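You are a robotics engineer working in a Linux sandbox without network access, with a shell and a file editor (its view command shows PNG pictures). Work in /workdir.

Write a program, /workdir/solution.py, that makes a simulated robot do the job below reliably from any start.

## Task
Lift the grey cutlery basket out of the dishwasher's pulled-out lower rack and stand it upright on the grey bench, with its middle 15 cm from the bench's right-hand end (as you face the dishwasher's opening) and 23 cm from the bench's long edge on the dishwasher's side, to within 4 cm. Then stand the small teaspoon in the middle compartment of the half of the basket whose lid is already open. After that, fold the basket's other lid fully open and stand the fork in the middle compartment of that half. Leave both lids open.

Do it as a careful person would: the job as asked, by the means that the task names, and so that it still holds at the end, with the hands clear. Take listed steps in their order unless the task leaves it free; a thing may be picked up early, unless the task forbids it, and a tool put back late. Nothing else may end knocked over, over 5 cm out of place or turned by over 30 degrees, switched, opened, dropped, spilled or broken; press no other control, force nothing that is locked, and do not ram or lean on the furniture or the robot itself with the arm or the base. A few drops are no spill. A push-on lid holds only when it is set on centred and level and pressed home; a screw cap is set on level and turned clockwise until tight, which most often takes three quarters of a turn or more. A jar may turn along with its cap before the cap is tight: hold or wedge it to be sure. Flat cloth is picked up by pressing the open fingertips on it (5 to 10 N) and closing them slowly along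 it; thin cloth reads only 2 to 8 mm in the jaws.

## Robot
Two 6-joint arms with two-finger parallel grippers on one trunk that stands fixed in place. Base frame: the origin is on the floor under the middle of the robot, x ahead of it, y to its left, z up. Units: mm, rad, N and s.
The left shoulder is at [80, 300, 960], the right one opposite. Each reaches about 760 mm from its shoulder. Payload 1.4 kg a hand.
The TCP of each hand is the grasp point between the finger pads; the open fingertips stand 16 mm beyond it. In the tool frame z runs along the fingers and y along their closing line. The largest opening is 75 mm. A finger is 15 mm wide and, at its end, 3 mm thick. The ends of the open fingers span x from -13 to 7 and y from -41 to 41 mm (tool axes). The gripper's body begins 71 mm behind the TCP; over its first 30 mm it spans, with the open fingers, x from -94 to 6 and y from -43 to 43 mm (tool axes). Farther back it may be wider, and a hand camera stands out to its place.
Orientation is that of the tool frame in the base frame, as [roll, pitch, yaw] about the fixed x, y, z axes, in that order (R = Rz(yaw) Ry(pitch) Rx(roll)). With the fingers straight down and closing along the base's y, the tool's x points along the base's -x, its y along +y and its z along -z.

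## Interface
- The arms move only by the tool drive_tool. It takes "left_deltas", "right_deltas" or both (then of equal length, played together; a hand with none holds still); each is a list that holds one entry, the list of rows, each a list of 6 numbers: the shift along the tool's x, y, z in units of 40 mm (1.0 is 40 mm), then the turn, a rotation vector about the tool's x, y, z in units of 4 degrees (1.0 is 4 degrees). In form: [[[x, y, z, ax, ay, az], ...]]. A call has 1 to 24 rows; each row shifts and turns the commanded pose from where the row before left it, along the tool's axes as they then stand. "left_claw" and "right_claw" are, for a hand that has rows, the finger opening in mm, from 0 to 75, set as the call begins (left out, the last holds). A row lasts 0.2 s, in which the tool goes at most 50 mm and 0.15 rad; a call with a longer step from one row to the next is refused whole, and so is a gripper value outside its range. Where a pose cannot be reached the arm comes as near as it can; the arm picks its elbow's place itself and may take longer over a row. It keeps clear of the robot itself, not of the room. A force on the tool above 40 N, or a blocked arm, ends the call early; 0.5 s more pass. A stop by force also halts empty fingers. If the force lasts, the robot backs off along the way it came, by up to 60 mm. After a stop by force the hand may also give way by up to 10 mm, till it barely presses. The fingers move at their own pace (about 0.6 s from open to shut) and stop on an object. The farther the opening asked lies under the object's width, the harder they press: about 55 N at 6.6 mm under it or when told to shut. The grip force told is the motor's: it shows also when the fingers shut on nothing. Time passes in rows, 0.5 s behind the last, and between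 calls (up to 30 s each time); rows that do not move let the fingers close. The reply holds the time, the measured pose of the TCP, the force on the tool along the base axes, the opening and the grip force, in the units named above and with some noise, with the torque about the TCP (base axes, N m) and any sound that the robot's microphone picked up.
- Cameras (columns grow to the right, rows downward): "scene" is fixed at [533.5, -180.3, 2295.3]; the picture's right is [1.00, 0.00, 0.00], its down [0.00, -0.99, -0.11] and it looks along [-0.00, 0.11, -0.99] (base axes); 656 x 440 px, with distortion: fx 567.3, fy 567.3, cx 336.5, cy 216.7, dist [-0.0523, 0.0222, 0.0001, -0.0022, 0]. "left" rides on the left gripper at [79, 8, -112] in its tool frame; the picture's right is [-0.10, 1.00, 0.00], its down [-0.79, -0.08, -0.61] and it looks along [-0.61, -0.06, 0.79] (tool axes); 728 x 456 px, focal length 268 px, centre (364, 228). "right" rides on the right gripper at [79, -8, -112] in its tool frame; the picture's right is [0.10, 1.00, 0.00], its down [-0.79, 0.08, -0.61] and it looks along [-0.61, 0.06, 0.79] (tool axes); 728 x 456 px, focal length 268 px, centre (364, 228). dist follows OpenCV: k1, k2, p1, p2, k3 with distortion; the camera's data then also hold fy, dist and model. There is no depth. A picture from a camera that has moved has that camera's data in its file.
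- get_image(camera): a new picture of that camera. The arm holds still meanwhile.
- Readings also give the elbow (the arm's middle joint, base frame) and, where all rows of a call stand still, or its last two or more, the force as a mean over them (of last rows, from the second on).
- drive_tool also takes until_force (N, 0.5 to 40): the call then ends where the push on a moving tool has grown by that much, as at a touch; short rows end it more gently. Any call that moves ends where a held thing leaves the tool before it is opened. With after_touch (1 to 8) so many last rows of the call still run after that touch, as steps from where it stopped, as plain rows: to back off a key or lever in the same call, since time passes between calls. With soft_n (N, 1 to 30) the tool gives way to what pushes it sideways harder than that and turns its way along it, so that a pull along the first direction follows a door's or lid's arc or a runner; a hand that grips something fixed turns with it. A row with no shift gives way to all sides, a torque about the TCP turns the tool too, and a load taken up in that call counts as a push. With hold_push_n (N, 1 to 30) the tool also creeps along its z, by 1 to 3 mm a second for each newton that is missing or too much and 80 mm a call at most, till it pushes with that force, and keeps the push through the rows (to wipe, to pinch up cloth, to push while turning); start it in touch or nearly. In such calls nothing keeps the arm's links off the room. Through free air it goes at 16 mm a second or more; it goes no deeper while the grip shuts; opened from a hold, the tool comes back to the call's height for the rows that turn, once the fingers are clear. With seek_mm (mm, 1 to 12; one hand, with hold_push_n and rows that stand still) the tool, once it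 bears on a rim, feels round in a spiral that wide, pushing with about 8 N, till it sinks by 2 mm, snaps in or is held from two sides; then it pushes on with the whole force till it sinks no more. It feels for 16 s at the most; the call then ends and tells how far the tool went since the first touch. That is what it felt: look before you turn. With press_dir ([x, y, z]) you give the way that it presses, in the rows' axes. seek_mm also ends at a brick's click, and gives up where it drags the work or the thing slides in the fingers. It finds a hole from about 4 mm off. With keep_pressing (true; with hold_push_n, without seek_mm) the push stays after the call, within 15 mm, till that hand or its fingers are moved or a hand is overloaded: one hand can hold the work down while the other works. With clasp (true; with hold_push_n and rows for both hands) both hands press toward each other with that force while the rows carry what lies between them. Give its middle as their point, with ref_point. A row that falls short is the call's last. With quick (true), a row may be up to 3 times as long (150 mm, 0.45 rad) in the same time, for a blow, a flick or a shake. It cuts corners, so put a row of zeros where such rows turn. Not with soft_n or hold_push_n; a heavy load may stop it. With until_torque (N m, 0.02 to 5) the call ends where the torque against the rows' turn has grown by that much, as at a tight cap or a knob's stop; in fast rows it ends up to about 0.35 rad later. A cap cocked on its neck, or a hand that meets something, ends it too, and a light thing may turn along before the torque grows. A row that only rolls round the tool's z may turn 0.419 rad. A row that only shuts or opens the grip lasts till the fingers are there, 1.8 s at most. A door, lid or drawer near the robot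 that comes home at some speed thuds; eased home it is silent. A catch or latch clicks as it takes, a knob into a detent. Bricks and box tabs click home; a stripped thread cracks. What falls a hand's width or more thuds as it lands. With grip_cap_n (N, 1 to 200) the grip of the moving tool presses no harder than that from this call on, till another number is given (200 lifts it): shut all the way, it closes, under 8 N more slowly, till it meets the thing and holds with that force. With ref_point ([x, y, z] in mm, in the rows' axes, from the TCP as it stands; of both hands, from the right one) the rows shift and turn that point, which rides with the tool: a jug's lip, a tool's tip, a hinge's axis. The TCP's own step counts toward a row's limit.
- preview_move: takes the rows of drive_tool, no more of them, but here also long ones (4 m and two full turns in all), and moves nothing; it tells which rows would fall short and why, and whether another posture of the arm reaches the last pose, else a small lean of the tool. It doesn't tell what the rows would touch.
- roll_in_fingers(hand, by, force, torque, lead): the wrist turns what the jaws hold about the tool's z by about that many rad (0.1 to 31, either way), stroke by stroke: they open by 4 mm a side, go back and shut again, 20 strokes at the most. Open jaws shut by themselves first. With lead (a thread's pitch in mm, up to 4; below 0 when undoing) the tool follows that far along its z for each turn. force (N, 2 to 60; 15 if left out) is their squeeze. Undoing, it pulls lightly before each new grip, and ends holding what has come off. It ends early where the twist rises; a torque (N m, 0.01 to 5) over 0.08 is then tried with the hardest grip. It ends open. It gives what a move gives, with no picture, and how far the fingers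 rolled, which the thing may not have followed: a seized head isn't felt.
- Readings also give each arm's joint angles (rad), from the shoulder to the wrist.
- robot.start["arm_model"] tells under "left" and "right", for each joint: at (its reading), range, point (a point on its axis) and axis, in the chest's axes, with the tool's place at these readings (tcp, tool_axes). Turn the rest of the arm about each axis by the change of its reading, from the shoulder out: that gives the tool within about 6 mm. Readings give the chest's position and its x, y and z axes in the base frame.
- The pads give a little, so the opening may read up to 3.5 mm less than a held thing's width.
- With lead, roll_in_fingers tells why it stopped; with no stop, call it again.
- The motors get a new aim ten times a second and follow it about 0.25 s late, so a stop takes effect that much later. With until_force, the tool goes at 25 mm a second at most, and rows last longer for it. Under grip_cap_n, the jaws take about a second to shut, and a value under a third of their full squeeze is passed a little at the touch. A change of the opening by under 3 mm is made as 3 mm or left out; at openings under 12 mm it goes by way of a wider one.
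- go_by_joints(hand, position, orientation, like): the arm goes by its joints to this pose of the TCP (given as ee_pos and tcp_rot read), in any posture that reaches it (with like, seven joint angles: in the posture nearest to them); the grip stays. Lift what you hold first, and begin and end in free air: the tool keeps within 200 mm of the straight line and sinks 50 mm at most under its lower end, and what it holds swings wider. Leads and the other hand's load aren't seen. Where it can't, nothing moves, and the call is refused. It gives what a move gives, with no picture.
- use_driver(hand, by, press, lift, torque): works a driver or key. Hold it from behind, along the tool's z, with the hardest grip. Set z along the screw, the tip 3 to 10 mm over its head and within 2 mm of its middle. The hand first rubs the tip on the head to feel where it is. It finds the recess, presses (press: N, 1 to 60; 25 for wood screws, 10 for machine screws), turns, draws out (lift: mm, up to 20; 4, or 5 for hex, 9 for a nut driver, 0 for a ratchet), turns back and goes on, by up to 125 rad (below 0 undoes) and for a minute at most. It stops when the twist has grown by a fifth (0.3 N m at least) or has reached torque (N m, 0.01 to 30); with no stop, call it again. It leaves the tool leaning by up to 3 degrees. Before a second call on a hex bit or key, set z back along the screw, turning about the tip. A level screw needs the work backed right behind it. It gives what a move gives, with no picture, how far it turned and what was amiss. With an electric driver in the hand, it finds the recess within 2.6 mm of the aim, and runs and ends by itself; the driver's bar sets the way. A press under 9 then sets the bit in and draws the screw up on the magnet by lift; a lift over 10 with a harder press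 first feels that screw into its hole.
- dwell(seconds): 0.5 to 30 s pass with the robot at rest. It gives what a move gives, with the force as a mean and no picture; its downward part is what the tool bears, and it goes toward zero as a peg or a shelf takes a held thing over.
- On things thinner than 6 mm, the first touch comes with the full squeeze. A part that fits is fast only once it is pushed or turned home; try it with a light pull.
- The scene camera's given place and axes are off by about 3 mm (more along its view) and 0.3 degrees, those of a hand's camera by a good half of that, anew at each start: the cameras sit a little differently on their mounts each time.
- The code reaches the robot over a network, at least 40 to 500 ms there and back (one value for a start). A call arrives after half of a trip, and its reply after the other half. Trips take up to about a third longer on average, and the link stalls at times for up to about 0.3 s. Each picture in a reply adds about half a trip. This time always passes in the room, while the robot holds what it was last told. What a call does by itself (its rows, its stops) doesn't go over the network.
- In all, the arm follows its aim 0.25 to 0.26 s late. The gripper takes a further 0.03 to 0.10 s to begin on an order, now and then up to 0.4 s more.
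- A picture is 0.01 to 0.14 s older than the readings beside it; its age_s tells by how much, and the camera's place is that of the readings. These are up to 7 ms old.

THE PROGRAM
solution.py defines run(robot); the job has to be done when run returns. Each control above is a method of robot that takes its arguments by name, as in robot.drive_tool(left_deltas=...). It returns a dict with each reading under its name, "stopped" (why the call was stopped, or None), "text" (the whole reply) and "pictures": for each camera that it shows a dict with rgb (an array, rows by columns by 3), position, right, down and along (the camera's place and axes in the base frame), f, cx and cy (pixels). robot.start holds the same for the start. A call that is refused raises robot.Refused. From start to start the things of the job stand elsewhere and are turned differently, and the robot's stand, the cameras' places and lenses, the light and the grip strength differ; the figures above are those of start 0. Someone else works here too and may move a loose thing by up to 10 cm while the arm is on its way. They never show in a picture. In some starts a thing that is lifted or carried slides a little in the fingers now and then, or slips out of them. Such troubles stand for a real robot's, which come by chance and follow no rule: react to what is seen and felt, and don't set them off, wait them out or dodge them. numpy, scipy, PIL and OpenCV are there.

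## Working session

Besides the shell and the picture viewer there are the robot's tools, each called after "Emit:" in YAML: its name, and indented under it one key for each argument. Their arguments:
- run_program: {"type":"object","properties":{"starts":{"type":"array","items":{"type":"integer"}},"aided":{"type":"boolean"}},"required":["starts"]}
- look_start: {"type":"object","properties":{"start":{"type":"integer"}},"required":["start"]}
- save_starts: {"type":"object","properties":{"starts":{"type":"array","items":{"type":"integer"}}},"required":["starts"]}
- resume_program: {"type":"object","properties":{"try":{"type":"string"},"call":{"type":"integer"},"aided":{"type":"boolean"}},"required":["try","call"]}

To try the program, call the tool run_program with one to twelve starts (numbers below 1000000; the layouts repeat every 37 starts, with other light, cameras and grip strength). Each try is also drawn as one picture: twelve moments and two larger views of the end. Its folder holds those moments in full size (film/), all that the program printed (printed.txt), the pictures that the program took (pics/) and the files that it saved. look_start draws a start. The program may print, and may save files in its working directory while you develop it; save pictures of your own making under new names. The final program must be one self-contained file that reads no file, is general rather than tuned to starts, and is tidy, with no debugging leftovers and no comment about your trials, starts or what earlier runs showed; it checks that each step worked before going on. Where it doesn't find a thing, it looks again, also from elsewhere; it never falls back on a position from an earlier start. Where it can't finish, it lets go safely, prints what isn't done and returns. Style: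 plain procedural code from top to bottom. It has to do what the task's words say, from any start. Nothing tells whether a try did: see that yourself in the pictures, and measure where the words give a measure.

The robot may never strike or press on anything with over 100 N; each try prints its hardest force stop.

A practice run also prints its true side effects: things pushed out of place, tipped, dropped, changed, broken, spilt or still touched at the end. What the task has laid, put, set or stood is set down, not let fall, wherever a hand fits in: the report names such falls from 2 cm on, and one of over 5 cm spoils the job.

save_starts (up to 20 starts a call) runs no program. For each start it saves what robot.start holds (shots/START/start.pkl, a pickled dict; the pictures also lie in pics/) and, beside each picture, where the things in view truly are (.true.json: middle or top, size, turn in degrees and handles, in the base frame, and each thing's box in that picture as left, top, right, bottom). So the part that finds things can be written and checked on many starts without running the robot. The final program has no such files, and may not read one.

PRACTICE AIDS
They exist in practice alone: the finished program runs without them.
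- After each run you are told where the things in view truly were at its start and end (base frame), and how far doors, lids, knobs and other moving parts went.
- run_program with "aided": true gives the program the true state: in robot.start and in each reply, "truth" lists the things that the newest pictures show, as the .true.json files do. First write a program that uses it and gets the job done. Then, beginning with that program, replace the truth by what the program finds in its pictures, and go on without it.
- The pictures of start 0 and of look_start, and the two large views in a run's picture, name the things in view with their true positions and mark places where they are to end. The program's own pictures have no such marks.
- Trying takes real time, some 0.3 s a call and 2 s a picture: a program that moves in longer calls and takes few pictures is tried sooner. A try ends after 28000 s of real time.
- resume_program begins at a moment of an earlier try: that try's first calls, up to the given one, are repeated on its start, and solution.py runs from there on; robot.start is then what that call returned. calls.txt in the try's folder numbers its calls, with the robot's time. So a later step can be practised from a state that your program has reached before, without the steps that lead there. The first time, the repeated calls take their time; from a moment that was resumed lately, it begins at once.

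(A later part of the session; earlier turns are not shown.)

Emit:
run_program:
  starts: [3002,3007,3010,3011,3012,3013,3014,3015,3016,3017,3018,3020]
  aided: true

```text
start 3002: the program ran to its end; ended at 552 s after 299 calls; force stops 0; side effects: none; picture: runs/045_start3002/film.png
truly, at the start (base frame, mm): cutlery basket middle [696.0, -286.0, 946.0], turned 165.0 degrees; loading bench top [1000.0, 35.0, 710.0], turned -180.0 degrees; teaspoon middle [509.0, 199.0, 717.0], turned 136.0 degrees; basket middle left well top [734.0, -296.0, 840.0], turned 165.0 degrees; right basket lid middle [649.0, -274.0, 965.0], turned to -0.0 degrees (shut 0.0, open 86.0); fork middle [321.0, 310.0, 721.0], turned -20.0 degrees; basket middle right well top [659.0, -276.0, 840.0], turned 165.0 degrees; steel dishwasher lower rack middle [710.0, -342.0, 880.0], slid to 525.0 (shut 0.0, open 525.0); left basket lid middle [710.0, -290.0, 1001.0], turned to 86.0 degrees (shut 0.0, open 86.0); steel dishwasher door middle [717.0, -316.0, 764.0], turned to 90.0 degrees (shut 0.0, open 90.0)
truly, at the end (base frame, mm): cutlery basket middle [332.0, -90.0, 819.0], turned -105.0 degrees; loading bench top [1000.0, 35.0, 710.0], turned -180.0 degrees; teaspoon middle [333.0, -55.0, 777.0], turned 16.0 degrees; basket middle left well top [342.0, -53.0, 713.0], turned -105.0 degrees; right basket lid middle [329.0, -105.0, 874.0], turned to 86.0 degrees (shut 0.0, open 86.0); fork middle [334.0, -122.0, 810.0], turned -111.0 degrees; basket middle right well top [322.0, -128.0, 713.0], turned -105.0 degrees; left basket lid middle [336.0, -76.0, 874.0], turned to 86.0 degrees (shut 0.0, open 86.0)
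truly, parts that move: right basket lid turns from 0 (shut) to 86 (open) degrees: -0 at the start, -0 to 86 on the way, 86 at the end; steel dishwasher lower rack slides from 0 (shut) to 525 (open) mm: 525 at the start, 525 to 525 on the way, 525 at the end; left basket lid turns from 0 (shut) to 86 (open) degrees: 86 at the start, 81.7 to 86 on the way, 86 at the end; steel dishwasher door turns from 0 (shut) to 90 (open) degrees: 90 at the start, 90 to 90 on the way, 90 at the end; steel dishwasher tablet cover slides from 0 (shut) to 66 (open) mm: 66 at the start, 66 to 66 on the way, 66 at the end; steel dishwasher cover release key slides from 0 (shut) to 2 (open) mm: -0 at the start, -0 to -0 on the way, -0 at the end
 908. ] err [-0.5 -2.9 -5.8] [-1.2  0.3  0.1] F [-0.3, -2.1, 0.3] open 0.0
basket off by [-2.3 14.8 -0. ]
basket seen [-0.5  6.7 -2.4] [ 67.8 -53.4  24. ]
lid 1 86.5 0.5454933 [267.3  10.4 314.5]
basket off by [-2.3 14.9 -0. ]
fork options 14r64/-56 13r64/-72 13r56/-56 13r56/-72 12r74/-56 10r56/-72u 10r48/-72u 10r48/-56u 10r64/-56u 10r64/-72u 10r56/-56u [-255.2 -255.2 -255.2 -255.2 -255.2 -255.2 -255.2 -255.2 -255.2 -255.2 -255.2]
relay fork 31.56017303466797 left [427.4 144.7 710. ] -10.199999999999978 [-0.3  0.  -1. ] 0.0
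fork seen [313.  311.5 706. ] -19.63347460309159
fork tracked [314.2 309.9 705.7] -19.274826450615635 0.3754591096313845
223 touch l t 429.8 p [266.9 327.5 724.7] err [ 4.1 -0.4  6.9] [-0.  -0.6 -0.2] F [-1.6, -0.6, 7.7] open 49.8
sits [-50.5   1.   19.1] [-54.5   0.   18.1]
in hand 0.0 [0. 0. 0.] [-0. -0. -0.]
basket off by [-2.2 15.  -0. ]
fork options 14r64/-56 13r64/-72 13r56/-56 13r56/-72 12r74/-56 10r56/-72u 10r48/-72u 10r48/-56u 10r64/-72u 10r64/-56u 10r56/-56u [29.  29.5 30.  30.  15.  20.6 21.1 29.9  6.9  1.6 16.5]
fork seen [433.1 153.6 714.5] -10.363950864423902
fork tracked [425.8 155.4 713.4] -10.18612384905385 0.2533699424872456
260 touch r t 488.6 p [351.  169.4 732.3] err [0.3 0.5 6.1] [ 0.1 -0.4 -0.3] F [-2.4, -9.7, 5.0] open 50.1
sits [-76.1   0.6  18.8] [-76.3   0.   18.8]
in hand 0.69 [ 6.  -0.8 -0.3] [-0.3 -0.1 -0.1]
basket seen [ 0.7  3.5 -1.2] [ 69.4 -45.9  22. ]
in hand 0.66 [ 0.6  0.4 -0.1] [ 0.  -0.   0.1]
standing 13.362701416015625 [ 56.8  -5.4 187.3] 0
basket seen [-0.7 -3.5  1.6] [ 79.3 -76.9  24. ]
277 foot [ 60.1   1.2 132.5] r t 513.5 p [ 314.8 -143.6 1022.4] err [ 0.6 -0.2  0.1] [-0.2 -0.3 -0.1] F [-0.1, 1.1, 2.1] open 10.2
278 foot [59.9  2.3 97.7] r t 515.0 p [ 315.4 -143.7  987.6] err [ 1.1 -0.3  0.3] [-0.2 -0.5  0. ] F [-0.2, -1.6, 2.4] open 10.2
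279 foot [60.3  2.2 58. ] r t 516.5 p [ 315.3 -144.   947.9] err [ 1.  -0.6  0.6] [-0.2 -0.4  0. ] F [0.9, -0.5, 1.3] open 10.2
280 foot [58.3  2.5 23. ] r t 518.0 p [ 315.9 -142.9  912.9] err [1.6 0.5 0.6] [ 0.1 -0.4 -0. ] F [0.2, -1.8, 1.9] open 10.2
286 touch [51.9  7.   5.1] 26 r t 523.4 p [ 318.8 -140.7  894.8] err [4.5 2.7 6.5] [ 1.  -1.4  0.5] F [-0.1, -1.2, 3.5] open 10.2
basket off by [-1.9 14.9  0. ]
basket seen [ 0.   4.8 -1.1] [ 78.7 -38.9  24. ]
lid 1 87.25 0.5295954 [229.    6.5 340.6]
basket off by [-2.  14.7 -0. ]
basket seen [-6.1 -6.1 -3. ] [77.7 43.2 24. ]
lid -1 91.75 0.8333289 [-258.9   15.6  308.1]
basket off by [-1.9 14.9  0. ]
Done.

start 3007: the program ran to its end; ended at 708 s after 342 calls; force stops 0; side effects: none; picture: runs/045_start3007/film.png
truly, at the start (base frame, mm): cutlery basket middle [696.0, -236.0, 946.0], turned 165.0 degrees; loading bench top [1000.0, 85.0, 710.0], turned -180.0 degrees; teaspoon middle [532.0, 216.0, 717.0], turned -155.0 degrees; right basket lid middle [649.0, -224.0, 965.0], turned to -0.0 degrees (shut 0.0, open 86.0); fork middle [263.0, 296.0, 721.0], turned -104.0 degrees; steel dishwasher lower rack middle [710.0, -292.0, 880.0], slid to 525.0 (shut 0.0, open 525.0); left basket lid middle [710.0, -240.0, 1001.0], turned to 86.0 degrees (shut 0.0, open 86.0); steel dishwasher door middle [717.0, -266.0, 764.0], turned to 90.0 degrees (shut 0.0, open 90.0)
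truly, at the end (base frame, mm): cutlery basket middle [332.0, -43.0, 819.0], turned -104.0 degrees; loading bench top [1000.0, 85.0, 710.0], turned -180.0 degrees; teaspoon middle [331.0, -1.0, 776.0], turned 36.0 degrees; right basket lid middle [328.0, -58.0, 874.0], turned to 86.0 degrees (shut 0.0, open 86.0); fork middle [323.0, -73.0, 810.0], turned -102.0 degrees; basket middle right well top [322.0, -81.0, 713.0], turned -104.0 degrees; left basket lid middle [335.0, -29.0, 874.0], turned to 85.9 degrees (shut 0.0, open 86.0)
truly, parts that move: right basket lid turns from 0 (shut) to 86 (open) degrees: -0 at the start, -0 to 86 on the way, 86 at the end; steel dishwasher lower rack slides from 0 (shut) to 525 (open) mm: 525 at the start, 525 to 525 on the way, 525 at the end; left basket lid turns from 0 (shut) to 86 (open) degrees: 86 at the start, 84.5 to 86 on the way, 85.9 at the end; steel dishwasher door turns from 0 (shut) to 90 (open) degrees: 90 at the start, 90 to 90 on the way, 90 at the end; steel dishwasher tablet cover slides from 0 (shut) to 66 (open) mm: 66 at the start, 66 to 66 on the way, 66 at the end; steel dishwasher cover release key slides from 0 (shut) to 2 (open) mm: -0 at the start, -0 to -0 on the way, -0 at the end
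8.4]
240 swept r t 509.6 p [319.5 -77.1 910.6] err [ 1.1 -2.  -2. ] [-0.1 -0.4  0. ] F [-1.5, -3.1, 2.9] open 0.0
basket off by [-4.  12.   0.1]
basket seen [4.7 7.3 1.9] [ 65.2 -59.9  24. ]
lid 1 85.75 0.52215564 [262.8  14.4 303.1]
basket off by [-4.  12.   0.1]
fork options 14r64/-56 13r64/-72 13r56/-56 13r56/-72 12r74/-56 10r64/-56u 10r56/-56u 10r48/-72u 10r48/-56u [-255.2 -255.2 -255.2 -255.2 -255.2 -255.2 -255.2 -255.2 -255.2]
relay fork 22.949302673339844 left [391.2 165.  710. ] 0.0 [-0.1  0.  -1. ] 0.0
fork seen [254.5 299.2 709. ] -103.97034719568202
fork tracked [261.8 298.5 709.2] -103.73820303727936 0.47888188956928324
262 touch l t 559.8 p [274.1 354.6 722.1] err [-1.2  1.   5.6] [0.4 0.3 0.2] F [-2.9, -1.5, 15.6] open 49.7
sits [-57.4  -1.4  12.9] [-56.7   0.   17.2]
in hand 0.0 [0. 0. 0.] [ 0. -0.  0.]
basket off by [-4.  12.1  0. ]
fork options 14r64/-56 13r64/-72 13r56/-56 13r56/-72 12r74/-56 10r64/-56u 10r56/-56u 10r48/-72u 10r48/-56u [ 21.4  10.    7.   -9.   18.4  13.3   3.9 -18.7  -2.7]
fork seen [396.2 177.4 708.8] 0.30380080393590275
fork tracked [391.  172.5 711. ] 0.5058389262012268 0.3158419314953378
306 touch r t 635.4 p [330.5 177.1 728.7] err [-0.2  5.1 13. ] [ 1.1 -0.2 -0.1] F [-1.8, -7.8, 3.5] open 50.1
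sits [-60.4   5.1  17.8] [-60.3   0.   18.8]
in hand 0.65 [ 2.2 -0.2 -0.2] [-0.3 -0.  -0.3]
basket seen [6.2 7.  0.8] [ 65.8 -41.   23. ]
in hand 0.45 [-8.6  0.9 -0.4] [0.1 0.  0.5]
basket seen [-2.6 -3.1  3.1] [71.7 -8.2 22. ]
standing 13.48541259765625 [ 66.1   1.7 158.3] 0
basket seen [-1.2 -0.8  2.4] [ 59.2 -58.9  23. ]
321 foot [ 63.2  -0.8 127.9] r t 663.9 p [ 313.4 -107.4  992.9] err [ 0.4  0.1 -0.5] [-0.1 -0.1 -0.1] F [-2.2, 0.8, -2.4] open 9.4
324 foot [63.1 -2.  92.8] r t 668.0 p [ 312.7 -107.1  957.8] err [-0.3  0.4 -0.5] [-0.1  0.1  0.1] F [-2.4, -0.5, -3.5] open 9.4
325 foot [63.1 -0.6 55. ] r t 669.7 p [ 313.3 -107.7  920. ] err [ 0.3 -0.2  1.7] [-0.  -0.2 -0.1] F [-0.1, -0.9, 1.7] open 9.4
326 foot [62.6  0.2 19.5] r t 671.5 p [ 314.  -107.5  884.5] err [1.  0.1 1.1] [-0.  -0.2 -0.1] F [0.0, -0.3, 1.9] open 9.4
329 touch [58.1  2.5 12.7] 26 r t 674.8 p [ 315.7 -105.7  877.5] err [2.8 1.8 6.1] [ 0.8 -0.8  0.4] F [-1.4, -0.6, 4.4] open 9.4
basket off by [-4. 12.  0.]
basket seen [5.5 8.5 1. ] [ 65.3 -36.8  24. ]
lid 1 84.25 0.53217393 [234.6   1.  339.8]
basket off by [-4.2 12.3  0.1]
basket seen [-2.2 -4.4  0.5] [75.9  5.1 24. ]
lid -1 91.75 0.76995665 [-212.4   13.5  330.6]
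basket off by [-4.2 12.1  0.1]
Done.

start 3010: the program ran to its end; ended at 551 s after 298 calls; force stops 0; side effects: none; picture: runs/045_start3010/film.png
truly, at the start (base frame, mm): cutlery basket middle [696.0, -286.0, 946.0], turned 165.0 degrees; loading bench top [1000.0, 35.0, 710.0], turned -180.0 degrees; teaspoon middle [599.0, 150.0, 717.0], turned 82.0 degrees; right basket lid middle [649.0, -274.0, 965.0], turned to -0.0 degrees (shut 0.0, open 86.0); fork middle [289.0, 130.0, 721.0], turned -168.0 degrees; steel dishwasher lower rack middle [710.0, -342.0, 880.0], slid to 525.0 (shut 0.0, open 525.0); left basket lid middle [710.0, -290.0, 1001.0], turned to 86.0 degrees (shut 0.0, open 86.0); steel dishwasher door middle [717.0, -316.0, 764.0], turned to 90.0 degrees (shut 0.0, open 90.0)
truly, at the end (base frame, mm): cutlery basket middle [333.0, -95.0, 819.0], turned -104.0 degrees; loading bench top [1000.0, 35.0, 710.0], turned -180.0 degrees; teaspoon middle [348.0, -56.0, 779.0], turned 70.0 degrees; basket middle left well top [342.0, -57.0, 713.0], turned -104.0 degrees; right basket lid middle [329.0, -109.0, 874.0], turned to 86.0 degrees (shut 0.0, open 86.0); fork middle [323.0, -133.0, 809.0], turned -101.0 degrees; left basket lid middle [336.0, -81.0, 874.0], turned to 86.0 degrees (shut 0.0, open 86.0)
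truly, parts that move: right basket lid turns from 0 (shut) to 86 (open) degrees: -0 at the start, -0 to 86 on the way, 86 at the end; steel dishwasher lower rack slides from 0 (shut) to 525 (open) mm: 525 at the start, 525 to 525 on the way, 525 at the end; left basket lid turns from 0 (shut) to 86 (open) degrees: 86 at the start, 85 to 86 on the way, 86 at the end; steel dishwasher door turns from 0 (shut) to 90 (open) degrees: 90 at the start, 90 to 90 on the way, 90 at the end; steel dishwasher tablet cover slides from 0 (shut) to 66 (open) mm: 66 at the start, 66 to 66 on the way, 66 at the end; steel dishwasher cover release key slides from 0 (shut) to 2 (open) mm: -0 at the start, -0 to -0 on the way, -0 at the end; front cup shelf turns from 0 (shut) to 95 (open) degrees: -0 at the start, -0 to -0 on the way, -0 at the end
8] [-0.4  0.2 -0.3] F [0.0, -3.2, 4.7] open 0.0
basket off by [1.1 7.8 0.2]
basket seen [ 3.   6.6 -0.7] [ 62.9 -81.8  24. ]
lid 1 86.5 0.45747593 [265.5  15.2 308.2]
basket off by [0.9 7.9 0.2]
fork options 14r64/-56 13r56/-72 13r64/-72 13r74/-56 13r56/-56 10r48/-56u 10r64/-72u 10r64/-56u 10r48/-72u 10r56/-72u 10r56/-56u [-255.2 -255.2 -255.2 -255.2 -255.2 -255.2 -255.2 -255.2 -255.2 -255.2 -255.2]
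relay fork 36.0 left [288.2 222.7 710. ] 125.00000000000001 [ 0.  0. -1.] 0.0
fork seen [311.4  82.1 703.7] -161.31064591867028
fork tracked [308.9  82.1 703.3] -160.8415680329361 0.42979846665934646
224 touch l t 438.8 p [359.3  99.3 723.5] err [ 0.3 -0.2  6.2] [-0.1 -0.5  0.1] F [-1.0, 1.6, 7.0] open 50.5
sits [-53.2   0.3  20.2] [-53.   0.  16.]
in hand 0.63 [ 4.9  0.2 -0.2] [-0.4  0.1 -0.6]
basket off by [1.  7.8 0.2]
fork options 14r64/-56 13r56/-72 13r64/-72 13r74/-56 13r56/-56 10r48/-56u 10r64/-72u 10r64/-56u 10r48/-72u 10r56/-72u 10r56/-56u [30.  19.7 28.4 30.  28.1 26.9 22.7 16.4 16.4 20.7 30. ]
fork seen [288.3 230.9 715.8] 124.31141140061898
fork tracked [285.6 230.7 714.2] 123.5778475446343 0.26624739247916274
264 touch r t 494.0 p [320.8 184.  734. ] err [ 1.9  3.6 15. ] [ 0.9 -0.5  0. ] F [-4.0, -5.8, 5.0] open 50.0
sits [-58.4  -3.5  19.8] [-60.3   0.   18.8]
in hand 0.56 [ 0.3  3.2 -0. ] [-0.  -0.2  0.3]
basket seen [ 4.7  4.5 -0.3] [ 76.3 -56.1  23. ]
in hand 0.44 [-8.5 -0.  -0.5] [-0.1  0.1  0.4]
basket seen [-1.7 -3.5  2.5] [  69.7 -123.6   24. ]
standing 13.515472412109375 [ 59.9  -0.9 156.7] 0
basket seen [-1.6 -1.   0.9] [  68.2 -117.7   24. ]
277 foot [ 62.1   0.  130.7] r t 514.6 p [ 319.9 -153.   992. ] err [ 0.9 -0.6  0. ] [-0.4 -0.6  0.1] F [0.1, 0.8, 1.8] open 9.5
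278 foot [61.2  0.2 95.9] r t 516.0 p [ 319.7 -152.4  957.2] err [0.8 0.  0.3] [-0.3 -0.7  0.3] F [0.2, -0.6, 2.4] open 9.5
279 foot [60.8  1.8 55.1] r t 517.5 p [ 320.8 -152.4  916.4] err [ 1.9  0.  -0.5] [-0.3 -0.8  0.2] F [-0.1, -0.4, 2.7] open 9.5
280 foot [62.1 -0.6 21.9] r t 518.9 p [ 319.1 -152.9  883.2] err [ 0.2 -0.4  1.3] [-0.4 -0.4  0.1] F [-0.9, 0.4, 2.9] open 9.5
285 touch [54.1  1.   7.7] 26 r t 523.0 p [ 320.6 -149.   868.9] err [1.7 3.4 6.9] [ 0.9 -1.2  0.9] F [0.3, -1.9, 6.1] open 9.5
basket off by [1.2 8.  0.2]
basket seen [ 3.3  5.8 -0.8] [ 80.4 -52.9  24. ]
lid 1 87.25 0.41613668 [230.8   1.  338.5]
basket off by [1.3 8.2 0.2]
basket seen [-4.1 -3.3 -0.3] [ 72.9 -17.   24. ]
lid -1 91.75 0.6999355 [-213.8    1.4  362.1]
basket off by [1.4 8.1 0.2]
Done.

start 3011: the program ran to its end; ended at 810 s after 396 calls; force stops 0; side effects: basket is still touched; basket lid left is still touched; picture: runs/045_start3011/film.png
truly, at the start (base frame, mm): cutlery basket middle [696.0, -236.0, 946.0], turned 165.0 degrees; loading bench top [1000.0, 85.0, 710.0], turned -180.0 degrees; teaspoon middle [522.0, 174.0, 717.0], turned -40.0 degrees; right basket lid middle [649.0, -224.0, 965.0], turned to -0.0 degrees (shut 0.0, open 86.0); fork middle [261.0, 250.0, 721.0], turned 146.0 degrees; basket middle right well top [659.0, -226.0, 840.0], turned 165.0 degrees; steel dishwasher lower rack middle [710.0, -292.0, 880.0], slid to 525.0 (shut 0.0, open 525.0); left basket lid middle [710.0, -240.0, 1001.0], turned to 86.0 degrees (shut 0.0, open 86.0); steel dishwasher door middle [717.0, -266.0, 764.0], turned to 90.0 degrees (shut 0.0, open 90.0)
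truly, at the end (base frame, mm): cutlery basket middle [221.0, 302.0, 1021.0], turned -1.0 degrees; loading bench top [1000.0, 85.0, 710.0], turned -180.0 degrees; teaspoon middle [197.0, 306.0, 988.0], turned 167.0 degrees; right basket lid middle [272.0, 302.0, 1031.0], turned to -0.0 degrees (shut 0.0, open 86.0); fork middle [261.0, 250.0, 721.0], turned 146.0 degrees; left basket lid middle [179.0, 304.0, 1056.0], turned to 12.5 degrees (shut 0.0, open 86.0)
truly, parts that move: right basket lid turns from 0 (shut) to 86 (open) degrees: -0 at the start, -0 to -0 on the way, -0 at the end; steel dishwasher lower rack slides from 0 (shut) to 525 (open) mm: 525 at the start, 524.9 to 525 on the way, 524.9 at the end; left basket lid turns from 0 (shut) to 86 (open) degrees: 86 at the start, -0 to 86 on the way, 12.5 at the end; steel dishwasher door turns from 0 (shut) to 90 (open) degrees: 90 at the start, 90 to 90 on the way, 90 at the end; steel dishwasher tablet cover slides from 0 (shut) to 66 (open) mm: 66 at the start, 66 to 66 on the way, 66 at the end; steel dishwasher cover release key slides from 0 (shut) to 2 (open) mm: -0 at the start, -0 to -0 on the way, -0 at the end; front cup shelf turns from 0 (shut) to 95 (open) degrees: -0 at the start, -0 to -0 on the way, -0 at the end
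r [ 4.9 -8.9 15.3] [-3.  -2.2 -1.4] F [-0.9, 1.5, 6.7] open 0.6
Setback: the left arm has not come where it was sent
   at call 388 t 794.6 ['open_lid', 'place_basket', 'find_basket', 'look_from_above', 'park', 'travel']
basket off by [-77. 425.   0.]
shift 21 22 3.185657142101048 left [  0.  35. 205.] [ 0.   0.2 -1. ] room -0.9565326254339652 [335.  -26.2 722. ]
Setback: the left arm has not come where it was sent
   at call 391 t 799.8 ['open_lid', 'place_basket', 'shift_basket', 'measure_basket', 'look_from', 'travel']
Setback: the left arm has not come where it was sent
   at call 392 t 803.0 ['open_lid', 'place_basket', 'find_basket', 'look_from_above', 'park', 'travel']
basket off by [-76.9 397.    0.1]
shift 20 20 6.56137253589316 left [  0.  35. 205.] [ 0.   0.3 -0.9] room 9.102339797441232 [333.7 -39.9 722. ]
Setback: the left arm has not come where it was sent
   at call 395 t 807.8 ['open_lid', 'place_basket', 'shift_basket', 'measure_basket', 'look_from', 'travel']
Setback: the left arm has not come where it was sent
   at call 396 t 810.3 ['open_lid', 'place_basket', 'find_basket', 'look_from_above', 'park', 'travel']
Traceback (most recent call last):
  File "solution.py", line 1975, in run
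    try: _run(_Spy(robot))
         ~~~~^^^^^^^^^^^^^
  File "solution.py", line 1942, in run
    while steps and attempt(*steps[0][1:]):
                    ~~~~~~~^^^^^^^^^^^^^^^
  File "solution.py", line 1923, in attempt
    _note(trouble)  #D
    ~~~~~^^^^^^^^^
  File "solution.py", line 1972, in _note
    if not isinstance(trouble, (Setback, WORLD['robot'].Refused)) or _SEEN.count(_SEEN[-1]) >= 5: raise trouble
                                                                                                  ^^^^^^^^^^^^^
  File "solution.py", line 1919, in attempt
    step(*args)
    ~~~~^^^^^^^
  File "solution.py", line 1520, in open_lid
    place_basket()
    ~~~~~~~~~~~~^^
  File "solution.py", line 1450, in place_basket
    find_basket()
    ~~~~~~~~~~~^^
  File "solution.py", line 1097, in find_basket
    if spot_basket(look_from_above()):
                   ~~~~~~~~~~~~~~~^^
  File "solution.py", line 1055, in look_from_above
    park(hand)
    ~~~~^^^^^^
  File "solution.py", line 891, in park
    travel(hand, parked, within=None)
    ~~~~~~^^^^^^^^^^^^^^^^^^^^^^^^^^^
  File "solution.py", line 878, in travel
    raise Setback('the %s arm has not come where it was sent' % hand)
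<run_path>.Setback: the left arm has not come where it was sent

start 3012: the program ran to its end; ended at 560 s after 279 calls; force stops 0; side effects: none; picture: runs/045_start3012/film.png
truly, at the start (base frame, mm): cutlery basket middle [696.0, -286.0, 946.0], turned 165.0 degrees; loading bench top [1000.0, 35.0, 710.0], turned -180.0 degrees; teaspoon middle [540.0, 179.0, 717.0], turned 167.0 degrees; right basket lid middle [649.0, -274.0, 965.0], turned to -0.0 degrees (shut 0.0, open 86.0); fork middle [286.0, 297.0, 721.0], turned -140.0 degrees; basket middle right well top [659.0, -276.0, 840.0], turned 165.0 degrees; steel dishwasher lower rack middle [710.0, -342.0, 880.0], slid to 525.0 (shut 0.0, open 525.0); left basket lid middle [710.0, -290.0, 1001.0], turned to 86.0 degrees (shut 0.0, open 86.0); steel dishwasher door middle [717.0, -316.0, 764.0], turned to 90.0 degrees (shut 0.0, open 90.0)
truly, at the end (base frame, mm): cutlery basket middle [330.0, -94.0, 819.0], turned -105.0 degrees; loading bench top [1000.0, 35.0, 710.0], turned -180.0 degrees; teaspoon middle [343.0, -77.0, 783.0], turned -156.0 degrees; basket middle left well top [340.0, -56.0, 713.0], turned -105.0 degrees; right basket lid middle [326.0, -108.0, 874.0], turned to 86.0 degrees (shut 0.0, open 86.0); fork middle [322.0, -127.0, 810.0], turned -105.0 degrees; basket middle right well top [320.0, -132.0, 713.0], turned -105.0 degrees; left basket lid middle [334.0, -80.0, 874.0], turned to 86.0 degrees (shut 0.0, open 86.0)
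truly, parts that move: right basket lid turns from 0 (shut) to 86 (open) degrees: -0 at the start, -0 to 86 on the way, 86 at the end; steel dishwasher lower rack slides from 0 (shut) to 525 (open) mm: 525 at the start, 525 to 525 on the way, 525 at the end; left basket lid turns from 0 (shut) to 86 (open) degrees: 86 at the start, 85.4 to 86 on the way, 86 at the end; steel dishwasher door turns from 0 (shut) to 90 (open) degrees: 90 at the start, 90 to 90 on the way, 90 at the end; steel dishwasher tablet cover slides from 0 (shut) to 66 (open) mm: 66 at the start, 66 to 66 on the way, 66 at the end; steel dishwasher cover release key slides from 0 (shut) to 2 (open) mm: -0 at the start, -0 to -0 on the way, -0 at the end
  -0.1] F [-0.7, -2.1, -0.5] open 0.0
basket off by [-1.1  9.6  0.1]
basket seen [-5.5  2.9  4.9] [  81.1 -102.5   24. ]
lid 1 88.75 0.5283989 [256.9  21.5 302.4]
basket off by [-1.1  9.6  0.1]
fork options 14r56/-56 14r64/-56 13r64/-72 13r74/-56 13r56/-72 10r56/-72u 10r56/-56u 10r48/-56u 10r64/-72u 10r64/-56u 10r48/-72u [-255.2 -255.2 -255.2 -255.2 -255.2 -255.2 -255.2 -255.2 -255.2 -255.2 -255.2]
relay fork 36.0 left [286.9 232.2 710. ] 125.10000000000001 [ 0.  0. -1.] 0.0
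fork seen [286.4 299.1 704.6] -139.8004769321226
fork tracked [286.5 300.3 703.6] -139.27059222250924 0.3892057635083029
202 touch l t 435.8 p [326.6 334.1 724.4] err [-0.1 -0.8  6.8] [-0.1 -0.2  0. ] F [-2.7, -1.4, 11.0] open 50.0
sits [-52.4   0.5  20.8] [-53.   0.  16.]
in hand 0.43 [ 1.6 -1.2 -0.4] [ 0.3  0.1 -0.3]
basket off by [-2.2 10.   0.1]
fork options 14r56/-56 14r64/-56 13r64/-72 13r74/-56 13r56/-72 10r56/-72u 10r56/-56u 10r48/-56u 10r64/-72u 10r64/-56u 10r48/-72u [30.  30.  30.  26.8 27.9 30.  28.7 30.  16.7  9.5 30. ]
fork seen [271.1 237.7 711.8] 124.72926061032418
fork tracked [272.  237.9 711.1] 125.81924518727905 0.3082315046049719
238 touch r t 491.9 p [309.3 187.7 724.1] err [0.7 0.5 8.2] [ 0.4  0.4 -0.1] F [-6.7, -6.0, 4.9] open 50.0
sits [-62.5  -0.9  13. ] [-62.5   0.   18.9]
in hand 0.72 [-1.   0.2  0.2] [0.1 0.  0.3]
basket seen [-3.6  3.5  5.9] [ 78.3 -56.3  23. ]
in hand 0.46 [-6.   0.1 -0.4] [ 0.2 -0.  -0.6]
basket seen [ 1.  -2.4  1.1] [ 77.  -94.2  24. ]
standing 13.444427490234375 [ 59.3   1.4 160.2] 0
basket seen [-1.7  0.3  1. ] [  68.5 -118.7   24. ]
258 foot [ 58.9   3.4 126. ] r t 519.5 p [ 316.5 -154.7  996. ] err [-0.4  0.8  0.6] [-0.1 -0.   0.1] F [1.6, 0.8, 0.1] open 9.5
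259 foot [58.9  3.1 91.2] r t 521.0 p [ 316.8 -154.7  961.2] err [-0.1  0.8  0.8] [-0.1  0.2  0.1] F [1.3, -1.0, 3.1] open 9.5
260 foot [57.7  2.1 51.6] r t 522.5 p [ 315.9 -153.8  921.6] err [-1.   1.7  1.3] [0.1 0.1 0.1] F [1.0, -1.1, 1.6] open 9.5
261 foot [58.1  2.1 16.5] r t 524.0 p [ 316.1 -154.3  886.5] err [-0.8  1.2  1.1] [ 0.1  0.2 -0.1] F [-0.3, -0.3, 2.3] open 9.5
266 touch [49.2  4.4  4. ] 26 r t 528.7 p [ 318.6 -150.7  873.9] err [1.7 4.8 8.6] [ 1.8 -0.6  0.4] F [-1.1, -0.4, 5.6] open 9.2
basket off by [-1.4  9.6  0.1]
basket seen [-5.   6.4  5. ] [ 70.7 -56.4  24. ]
lid 1 85.0 0.44337225 [229.1   7.4 331. ]
basket off by [-1.2  9.6  0.1]
basket seen [-0.5  4.  -0.6] [78.3 39.  24. ]
lid -1 91.75 0.8428895 [-253.2   12.5  306.1]
basket off by [-0.9  9.6  0.1]
Done.

start 3013: the program ran to its end; ended at 614 s after 328 calls; force stops 0; side effects: none; picture: runs/045_start3013/film.png
truly, at the start (base frame, mm): cutlery basket middle [746.0, -286.0, 946.0], turned 165.0 degrees; loading bench top [1050.0, 35.0, 710.0], turned -180.0 degrees; teaspoon middle [463.0, 281.0, 717.0], turned 61.0 degrees; right basket lid middle [699.0, -274.0, 965.0], turned to -0.0 degrees (shut 0.0, open 86.0); fork middle [405.0, 75.0, 721.0], turned -169.0 degrees; basket middle right well top [709.0, -276.0, 840.0], turned 165.0 degrees; steel dishwasher lower rack middle [760.0, -342.0, 880.0], slid to 525.0 (shut 0.0, open 525.0); left basket lid middle [760.0, -290.0, 1001.0], turned to 86.0 degrees (shut 0.0, open 86.0); steel dishwasher door middle [767.0, -316.0, 764.0], turned to 90.0 degrees (shut 0.0, open 90.0)
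truly, at the end (base frame, mm): cutlery basket middle [385.0, -81.0, 819.0], turned -105.0 degrees; loading bench top [1050.0, 35.0, 710.0], turned -180.0 degrees; teaspoon middle [400.0, -40.0, 778.0], turned 68.0 degrees; right basket lid middle [381.0, -95.0, 874.0], turned to 86.0 degrees (shut 0.0, open 86.0); fork middle [369.0, -114.0, 810.0], turned -108.0 degrees; basket middle right well top [375.0, -119.0, 713.0], turned -105.0 degrees; left basket lid middle [389.0, -67.0, 874.0], turned to 85.9 degrees (shut 0.0, open 86.0)
truly, parts that move: right basket lid turns from 0 (shut) to 86 (open) degrees: -0 at the start, -0 to 86 on the way, 86 at the end; steel dishwasher lower rack slides from 0 (shut) to 525 (open) mm: 525 at the start, 524.9 to 525 on the way, 524.9 at the end; left basket lid turns from 0 (shut) to 86 (open) degrees: 86 at the start, 84 to 86 on the way, 85.9 at the end; steel dishwasher door turns from 0 (shut) to 90 (open) degrees: 90 at the start, 90 to 90 on the way, 90 at the end; steel dishwasher tablet cover slides from 0 (shut) to 66 (open) mm: 66 at the start, 66 to 66 on the way, 66 at the end; steel dishwasher cover release key slides from 0 (shut) to 2 (open) mm: -0 at the start, -0 to -0 on the way, -0 at the end
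9 p [520.4 170.7 720.7] err [-1.7  0.8  6.5] [-0.1  0.5 -0.1] F [-3.5, -0.3, 4.2] open 49.7
sits [-49.7  -1.6  16.9] [-50.8   0.   16.4]
in hand 0.64 [0.9 1.6 0.1] [ 0.  -0.   0.4]
basket off by [ 1.  24.7  0. ]
fork options 14r56/-72 14r56/-56 14r64/-56 13r64/-72 13r74/-56 11r48/-72u 10r56/-72u 10r64/-56u 10r48/-56u 10r56/-56u [-255.2 -255.2 -255.2 -255.2 -255.2 -255.2 -255.2 -255.2 -255.2 -255.2]
relay fork 36.0 left [430.4 112.3 710. ] -15.199999999999996 [-0.1  0.  -1. ] 0.0
fork seen [472.8 142.9 704.7] -120.4710966571092
fork tracked [475.2 142.3 703.6] -120.15185066317689 0.4667807553943544
251 touch l t 477.5 p [503.9 191.  722.1] err [ 0.2 -0.4  7.3] [ 0.4 -0.   0.1] F [-6.3, 2.5, 5.8] open 49.8
sits [-56.5   0.4  18.6] [-56.7   0.   17.2]
in hand 0.0 [0. 0. 0.] [-0. -0. -0.]
basket off by [ 1.  24.6  0. ]
fork options 14r56/-72 14r56/-56 14r64/-56 13r64/-72 13r74/-56 11r48/-72u 10r56/-72u 10r64/-56u 10r56/-56u 10r48/-56u [30.  30.  30.  30.  29.7 28.4 30.  19.  30.  30. ]
fork seen [448.9 125.2 716.7] -15.422510974832154
fork tracked [445.9 128.8 715.8] -16.360912892568845 0.18063888633305014
291 touch r t 545.4 p [372.4 152.2 736.4] err [ 1.7  1.3 19.8] [-1.  -1.9 -0.1] F [-3.3, -8.2, 7.7] open 49.7
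sits [-77.2   1.7  20.7] [-78.5   0.   18.9]
in hand 0.59 [ 5.   0.2 -0.1] [-0.3  0.1 -0.4]
basket seen [ 6.9 -2.1 -4.8] [ 65.  -58.3  23. ]
in hand 0.62 [-6.   0.1  0.1] [-0.2  0.1 -0.3]
basket seen [ 0.1  1.8 -1.6] [  65.7 -114.5   24. ]
standing 13.522735595703125 [ 57.1  -1.3 182.1] 0
basket seen [-0.4  0.3  0.8] [ 79.7 -75.1  24. ]
304 foot [ 57.   -8.5 136.9] r t 569.6 p [ 369.  -137.6 1016.8] err [-0.2  0.  -0.4] [ 0.6 -0.   0.4] F [4.8, -1.3, 2.5] open 10.2
307 foot [ 59.3  -6.7 101.5] r t 573.3 p [ 369.5 -138.3  981.3] err [ 0.3 -0.7 -0.8] [-0.1 -0.2  0.1] F [-0.8, -0.1, 1.7] open 10.2
308 foot [60.3 -7.5 62.6] r t 575.1 p [ 368.7 -138.8  942.4] err [-0.5 -1.2  0.3] [-0.1 -0.1  0.1] F [0.6, 0.2, 3.1] open 10.2
309 foot [59.8 -7.9 27.7] r t 576.7 p [ 368.4 -138.2  907.6] err [-0.8 -0.6  0.5] [-0.1 -0.1  0.1] F [-1.0, 0.7, 1.4] open 10.2
315 touch [50.6 -5.  10.7] 26 r t 583.0 p [ 370.8 -134.4  890.5] err [1.6 3.2 7.4] [ 1.3 -1.1  0.9] F [0.0, 0.2, 4.5] open 10.2
basket off by [ 0.9 24.9  0.1]
basket seen [ 5.9 -0.4 -5.4] [ 66.2 -49.7  24. ]
lid 1 88.0 0.45830637 [227.8  -0.9 343.7]
basket off by [ 0.9 24.6  0. ]
basket seen [ -4.1 -15.8  -3.9] [76.7 28.1 24. ]
lid -1 88.75 0.8027075 [-214.3   -1.7  342.2]
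basket off by [ 0.8 24.8  0. ]
Done.

start 3014: the program ran to its end; ended at 476 s after 260 calls; force stops 0; side effects: none; picture: runs/045_start3014/film.png
truly, at the start (base frame, mm): cutlery basket middle [696.0, -236.0, 946.0], turned 165.0 degrees; loading bench top [1000.0, 85.0, 710.0], turned -180.0 degrees; teaspoon middle [413.0, 182.0, 717.0], turned -103.0 degrees; right basket lid middle [649.0, -224.0, 965.0], turned to -0.0 degrees (shut 0.0, open 86.0); fork middle [229.0, 208.0, 721.0], turned -56.0 degrees; basket middle right well top [659.0, -226.0, 840.0], turned 165.0 degrees; steel dishwasher lower rack middle [710.0, -292.0, 880.0], slid to 525.0 (shut 0.0, open 525.0); left basket lid middle [710.0, -240.0, 1001.0], turned to 86.0 degrees (shut 0.0, open 86.0); steel dishwasher door middle [717.0, -266.0, 764.0], turned to 90.0 degrees (shut 0.0, open 90.0)
truly, at the end (base frame, mm): cutlery basket middle [332.0, -36.0, 819.0], turned -105.0 degrees; loading bench top [1000.0, 85.0, 710.0], turned -180.0 degrees; teaspoon middle [334.0, 2.0, 780.0], turned 67.0 degrees; basket middle left well top [342.0, 2.0, 713.0], turned -105.0 degrees; right basket lid middle [328.0, -50.0, 874.0], turned to 86.0 degrees (shut 0.0, open 86.0); fork middle [329.0, -76.0, 809.0], turned -99.0 degrees; left basket lid middle [336.0, -22.0, 874.0], turned to 86.0 degrees (shut 0.0, open 86.0)
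truly, parts that move: right basket lid turns from 0 (shut) to 86 (open) degrees: -0 at the start, -0 to 86 on the way, 86 at the end; steel dishwasher lower rack slides from 0 (shut) to 525 (open) mm: 525 at the start, 525 to 525 on the way, 525 at the end; left basket lid turns from 0 (shut) to 86 (open) degrees: 86 at the start, 83.6 to 86 on the way, 86 at the end; steel dishwasher door turns from 0 (shut) to 90 (open) degrees: 90 at the start, 90 to 90 on the way, 90 at the end; steel dishwasher tablet cover slides from 0 (shut) to 66 (open) mm: 66 at the start, 66 to 66 on the way, 66 at the end; steel dishwasher cover release key slides from 0 (shut) to 2 (open) mm: -0 at the start, -0 to -0 on the way, -0 at the end
249.2 -248.3 -250.2 -249.1   18.3   15.1    7.1   17.8]
fork seen [283.  263.7 710.8] 58.465164460095416
Setback: the fork cannot be taken that way
   at call 159 t 298.0 ['stand_piece', 'pick_up', 'reach_for']
basket off by [-1.9 19.   0. ]
fork options 14r64/-56 13r56/-72 13r64/-72 13r56/-56 13r74/-56 10r56/-56u 10r48/-56u 10r48/-72u 10r64/-56u [-232.4 -232.1 -230.7 -233.8 -232.2   -7.3  -10.7  -19.1   -2.4]
relay fork 22.46136474609375 left [438.8 177.6 710. ] -4.900000000000002 [-0.1  0.  -1. ] 0.0
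fork seen [300.3 257.5 710.9] 57.90256735382407
fork tracked [297.8 252.2 712.9] 57.717632420799745 0.3095719834549998
176 touch l t 337.8 p [267.5 203.6 728.7] err [ 0.1 -0.7  8.5] [-0.2  0.3  0.2] F [-3.3, 3.5, 13.7] open 49.8
sits [-57.3  -0.4  15.8] [-56.7   0.   17.2]
in hand 0.0 [-0.  0.  0.] [ 0. -0.  0.]
basket off by [-1.9 18.9  0. ]
fork options 14r64/-56 13r56/-72 13r64/-72 13r56/-56 13r74/-56 10r56/-56u 10r48/-56u 10r48/-72u 10r64/-56u [  12.8   21.7   18.2   22.  -255.2 -255.2   13.8   19.2 -255.2]
fork seen [424.9 190.6 708.9] -4.5111842498296655
fork tracked [419.2 186.5 709.9] -4.428724472880273 0.34846953532364666
221 touch r t 407.6 p [343.  197.1 720.5] err [ 2.1  4.5 13.7] [ 0.5 -0.9  0. ] F [-2.5, -4.9, 3.6] open 49.9
sits [-76.7   4.7  10.5] [-78.5   0.   18.9]
in hand 0.64 [-1.8 -3.3 -0.1] [-0.2  0.1 -1.7]
basket seen [-4.2  2.3  5.9] [  56. -125.   22.]
in hand 0.46 [-9.7  0.7 -0. ] [-0.2  0.   0.2]
basket seen [ 0.9 -2.9  5.6] [ 64.7 -94.   23. ]
standing 13.514007568359375 [ 59.6   1.5 171.8] 0
basket seen [-0.6  8.4  1. ] [ 72.9 -55.9  24. ]
238 foot [ 63.    7.8 123. ] r t 435.9 p [ 318.8  -97.4 1006.7] err [ 0.4 -0.8 -0.1] [-0.3 -0.2 -0.3] F [-1.2, 0.5, 1.5] open 10.1
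243 foot [61.1  6.4 88.4] r t 441.0 p [318.5 -96.4 972.1] err [0.  0.2 0.3] [ 0.2 -0.  -0.1] F [0.8, 0.1, -2.9] open 10.1
244 foot [61.1  7.4 50.9] r t 442.7 p [318.8 -96.6 934.6] err [0.3 0.  2.8] [ 0.2 -0.2 -0.1] F [0.5, -1.3, 2.0] open 10.1
245 foot [61.3  7.2 15.5] r t 444.2 p [318.5 -96.8 899.1] err [ 0.  -0.1  2.4] [ 0.2 -0.2 -0.1] F [-0.2, -0.5, 1.8] open 10.1
247 touch [58.8  8.  10.5] 26 r t 446.0 p [319.3 -95.4 894.1] err [0.8 1.3 5.3] [ 0.5 -0.5 -0.1] F [-1.3, -1.1, 3.1] open 10.1
basket off by [-2. 19.  0.]
basket seen [-4.5 12.6  5.9] [ 80.9 -51.5  24. ]
lid 1 84.25 0.36544374 [245.1  19.5 359.2]
basket off by [-1.9 19.1  0. ]
basket seen [6.6 3.4 3.5] [ 80.6 -11.7  24. ]
lid -1 91.0 0.7595857 [-209.1   20.8  345.4]
basket off by [-2.  19.1  0. ]
Done.

start 3015: the program ran to its end; ended at 422 s after 258 calls; force stops 0; side effects: none; picture: runs/045_start3015/film.png
truly, at the start (base frame, mm): cutlery basket middle [696.0, -286.0, 946.0], turned 165.0 degrees; loading bench top [1000.0, 35.0, 710.0], turned -180.0 degrees; teaspoon middle [531.0, 215.0, 717.0], turned -27.0 degrees; basket middle left well top [734.0, -296.0, 840.0], turned 165.0 degrees; right basket lid middle [649.0, -274.0, 965.0], turned to -0.0 degrees (shut 0.0, open 86.0); fork middle [332.0, 277.0, 721.0], turned -175.0 degrees; steel dishwasher lower rack middle [710.0, -342.0, 880.0], slid to 525.0 (shut 0.0, open 525.0); left basket lid middle [710.0, -290.0, 1001.0], turned to 86.0 degrees (shut 0.0, open 86.0); steel dishwasher door middle [717.0, -316.0, 764.0], turned to 90.0 degrees (shut 0.0, open 90.0)
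truly, at the end (base frame, mm): cutlery basket middle [331.0, -87.0, 819.0], turned -105.0 degrees; loading bench top [1000.0, 35.0, 710.0], turned -180.0 degrees; teaspoon middle [329.0, -43.0, 776.0], turned 40.0 degrees; basket middle left well top [341.0, -50.0, 713.0], turned -105.0 degrees; right basket lid middle [327.0, -101.0, 874.0], turned to 86.0 degrees (shut 0.0, open 86.0); fork middle [310.0, -122.0, 809.0], turned -103.0 degrees; basket middle right well top [321.0, -125.0, 713.0], turned -105.0 degrees; left basket lid middle [334.0, -73.0, 874.0], turned to 86.0 degrees (shut 0.0, open 86.0)
truly, parts that move: right basket lid turns from 0 (shut) to 86 (open) degrees: -0 at the start, -0 to 86 on the way, 86 at the end; steel dishwasher lower rack slides from 0 (shut) to 525 (open) mm: 525 at the start, 525 to 525 on the way, 525 at the end; left basket lid turns from 0 (shut) to 86 (open) degrees: 86 at the start, 78.9 to 86 on the way, 86 at the end; steel dishwasher door turns from 0 (shut) to 90 (open) degrees: 90 at the start, 90 to 90 on the way, 90 at the end; steel dishwasher tablet cover slides from 0 (shut) to 66 (open) mm: 66 at the start, 66 to 66 on the way, 66 at the end; steel dishwasher cover release key slides from 0 (shut) to 2 (open) mm: -0 at the start, -0 to -0 on the way, -0 at the end
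F [-0.9, -3.5, -0.1] open 0.0
basket off by [-1.6 14.2  0.1]
basket seen [ 8.1  9.1 -1.3] [ 65.5 -84.5  24. ]
lid 1 88.75 0.55132324 [264.8   8.8 311.2]
basket off by [-1.9 14.2  0.1]
fork options 14r56/-56 14r64/-56 13r64/-72 13r74/-56 12r56/-72 10r48/-72u 10r56/-72u 10r56/-56u 10r48/-56u 10r64/-56u 10r64/-72u [-255.2 -255.2 -255.2 -255.2 -255.2 -255.2 -255.2 -255.2 -255.2 -255.2 -255.2]
relay fork 34.834716796875 left [296.3 222.8 710. ] 125.10000000000001 [ 0.  0. -1.] 0.0
fork seen [327.8 271.5 706.4] -175.50378009473795
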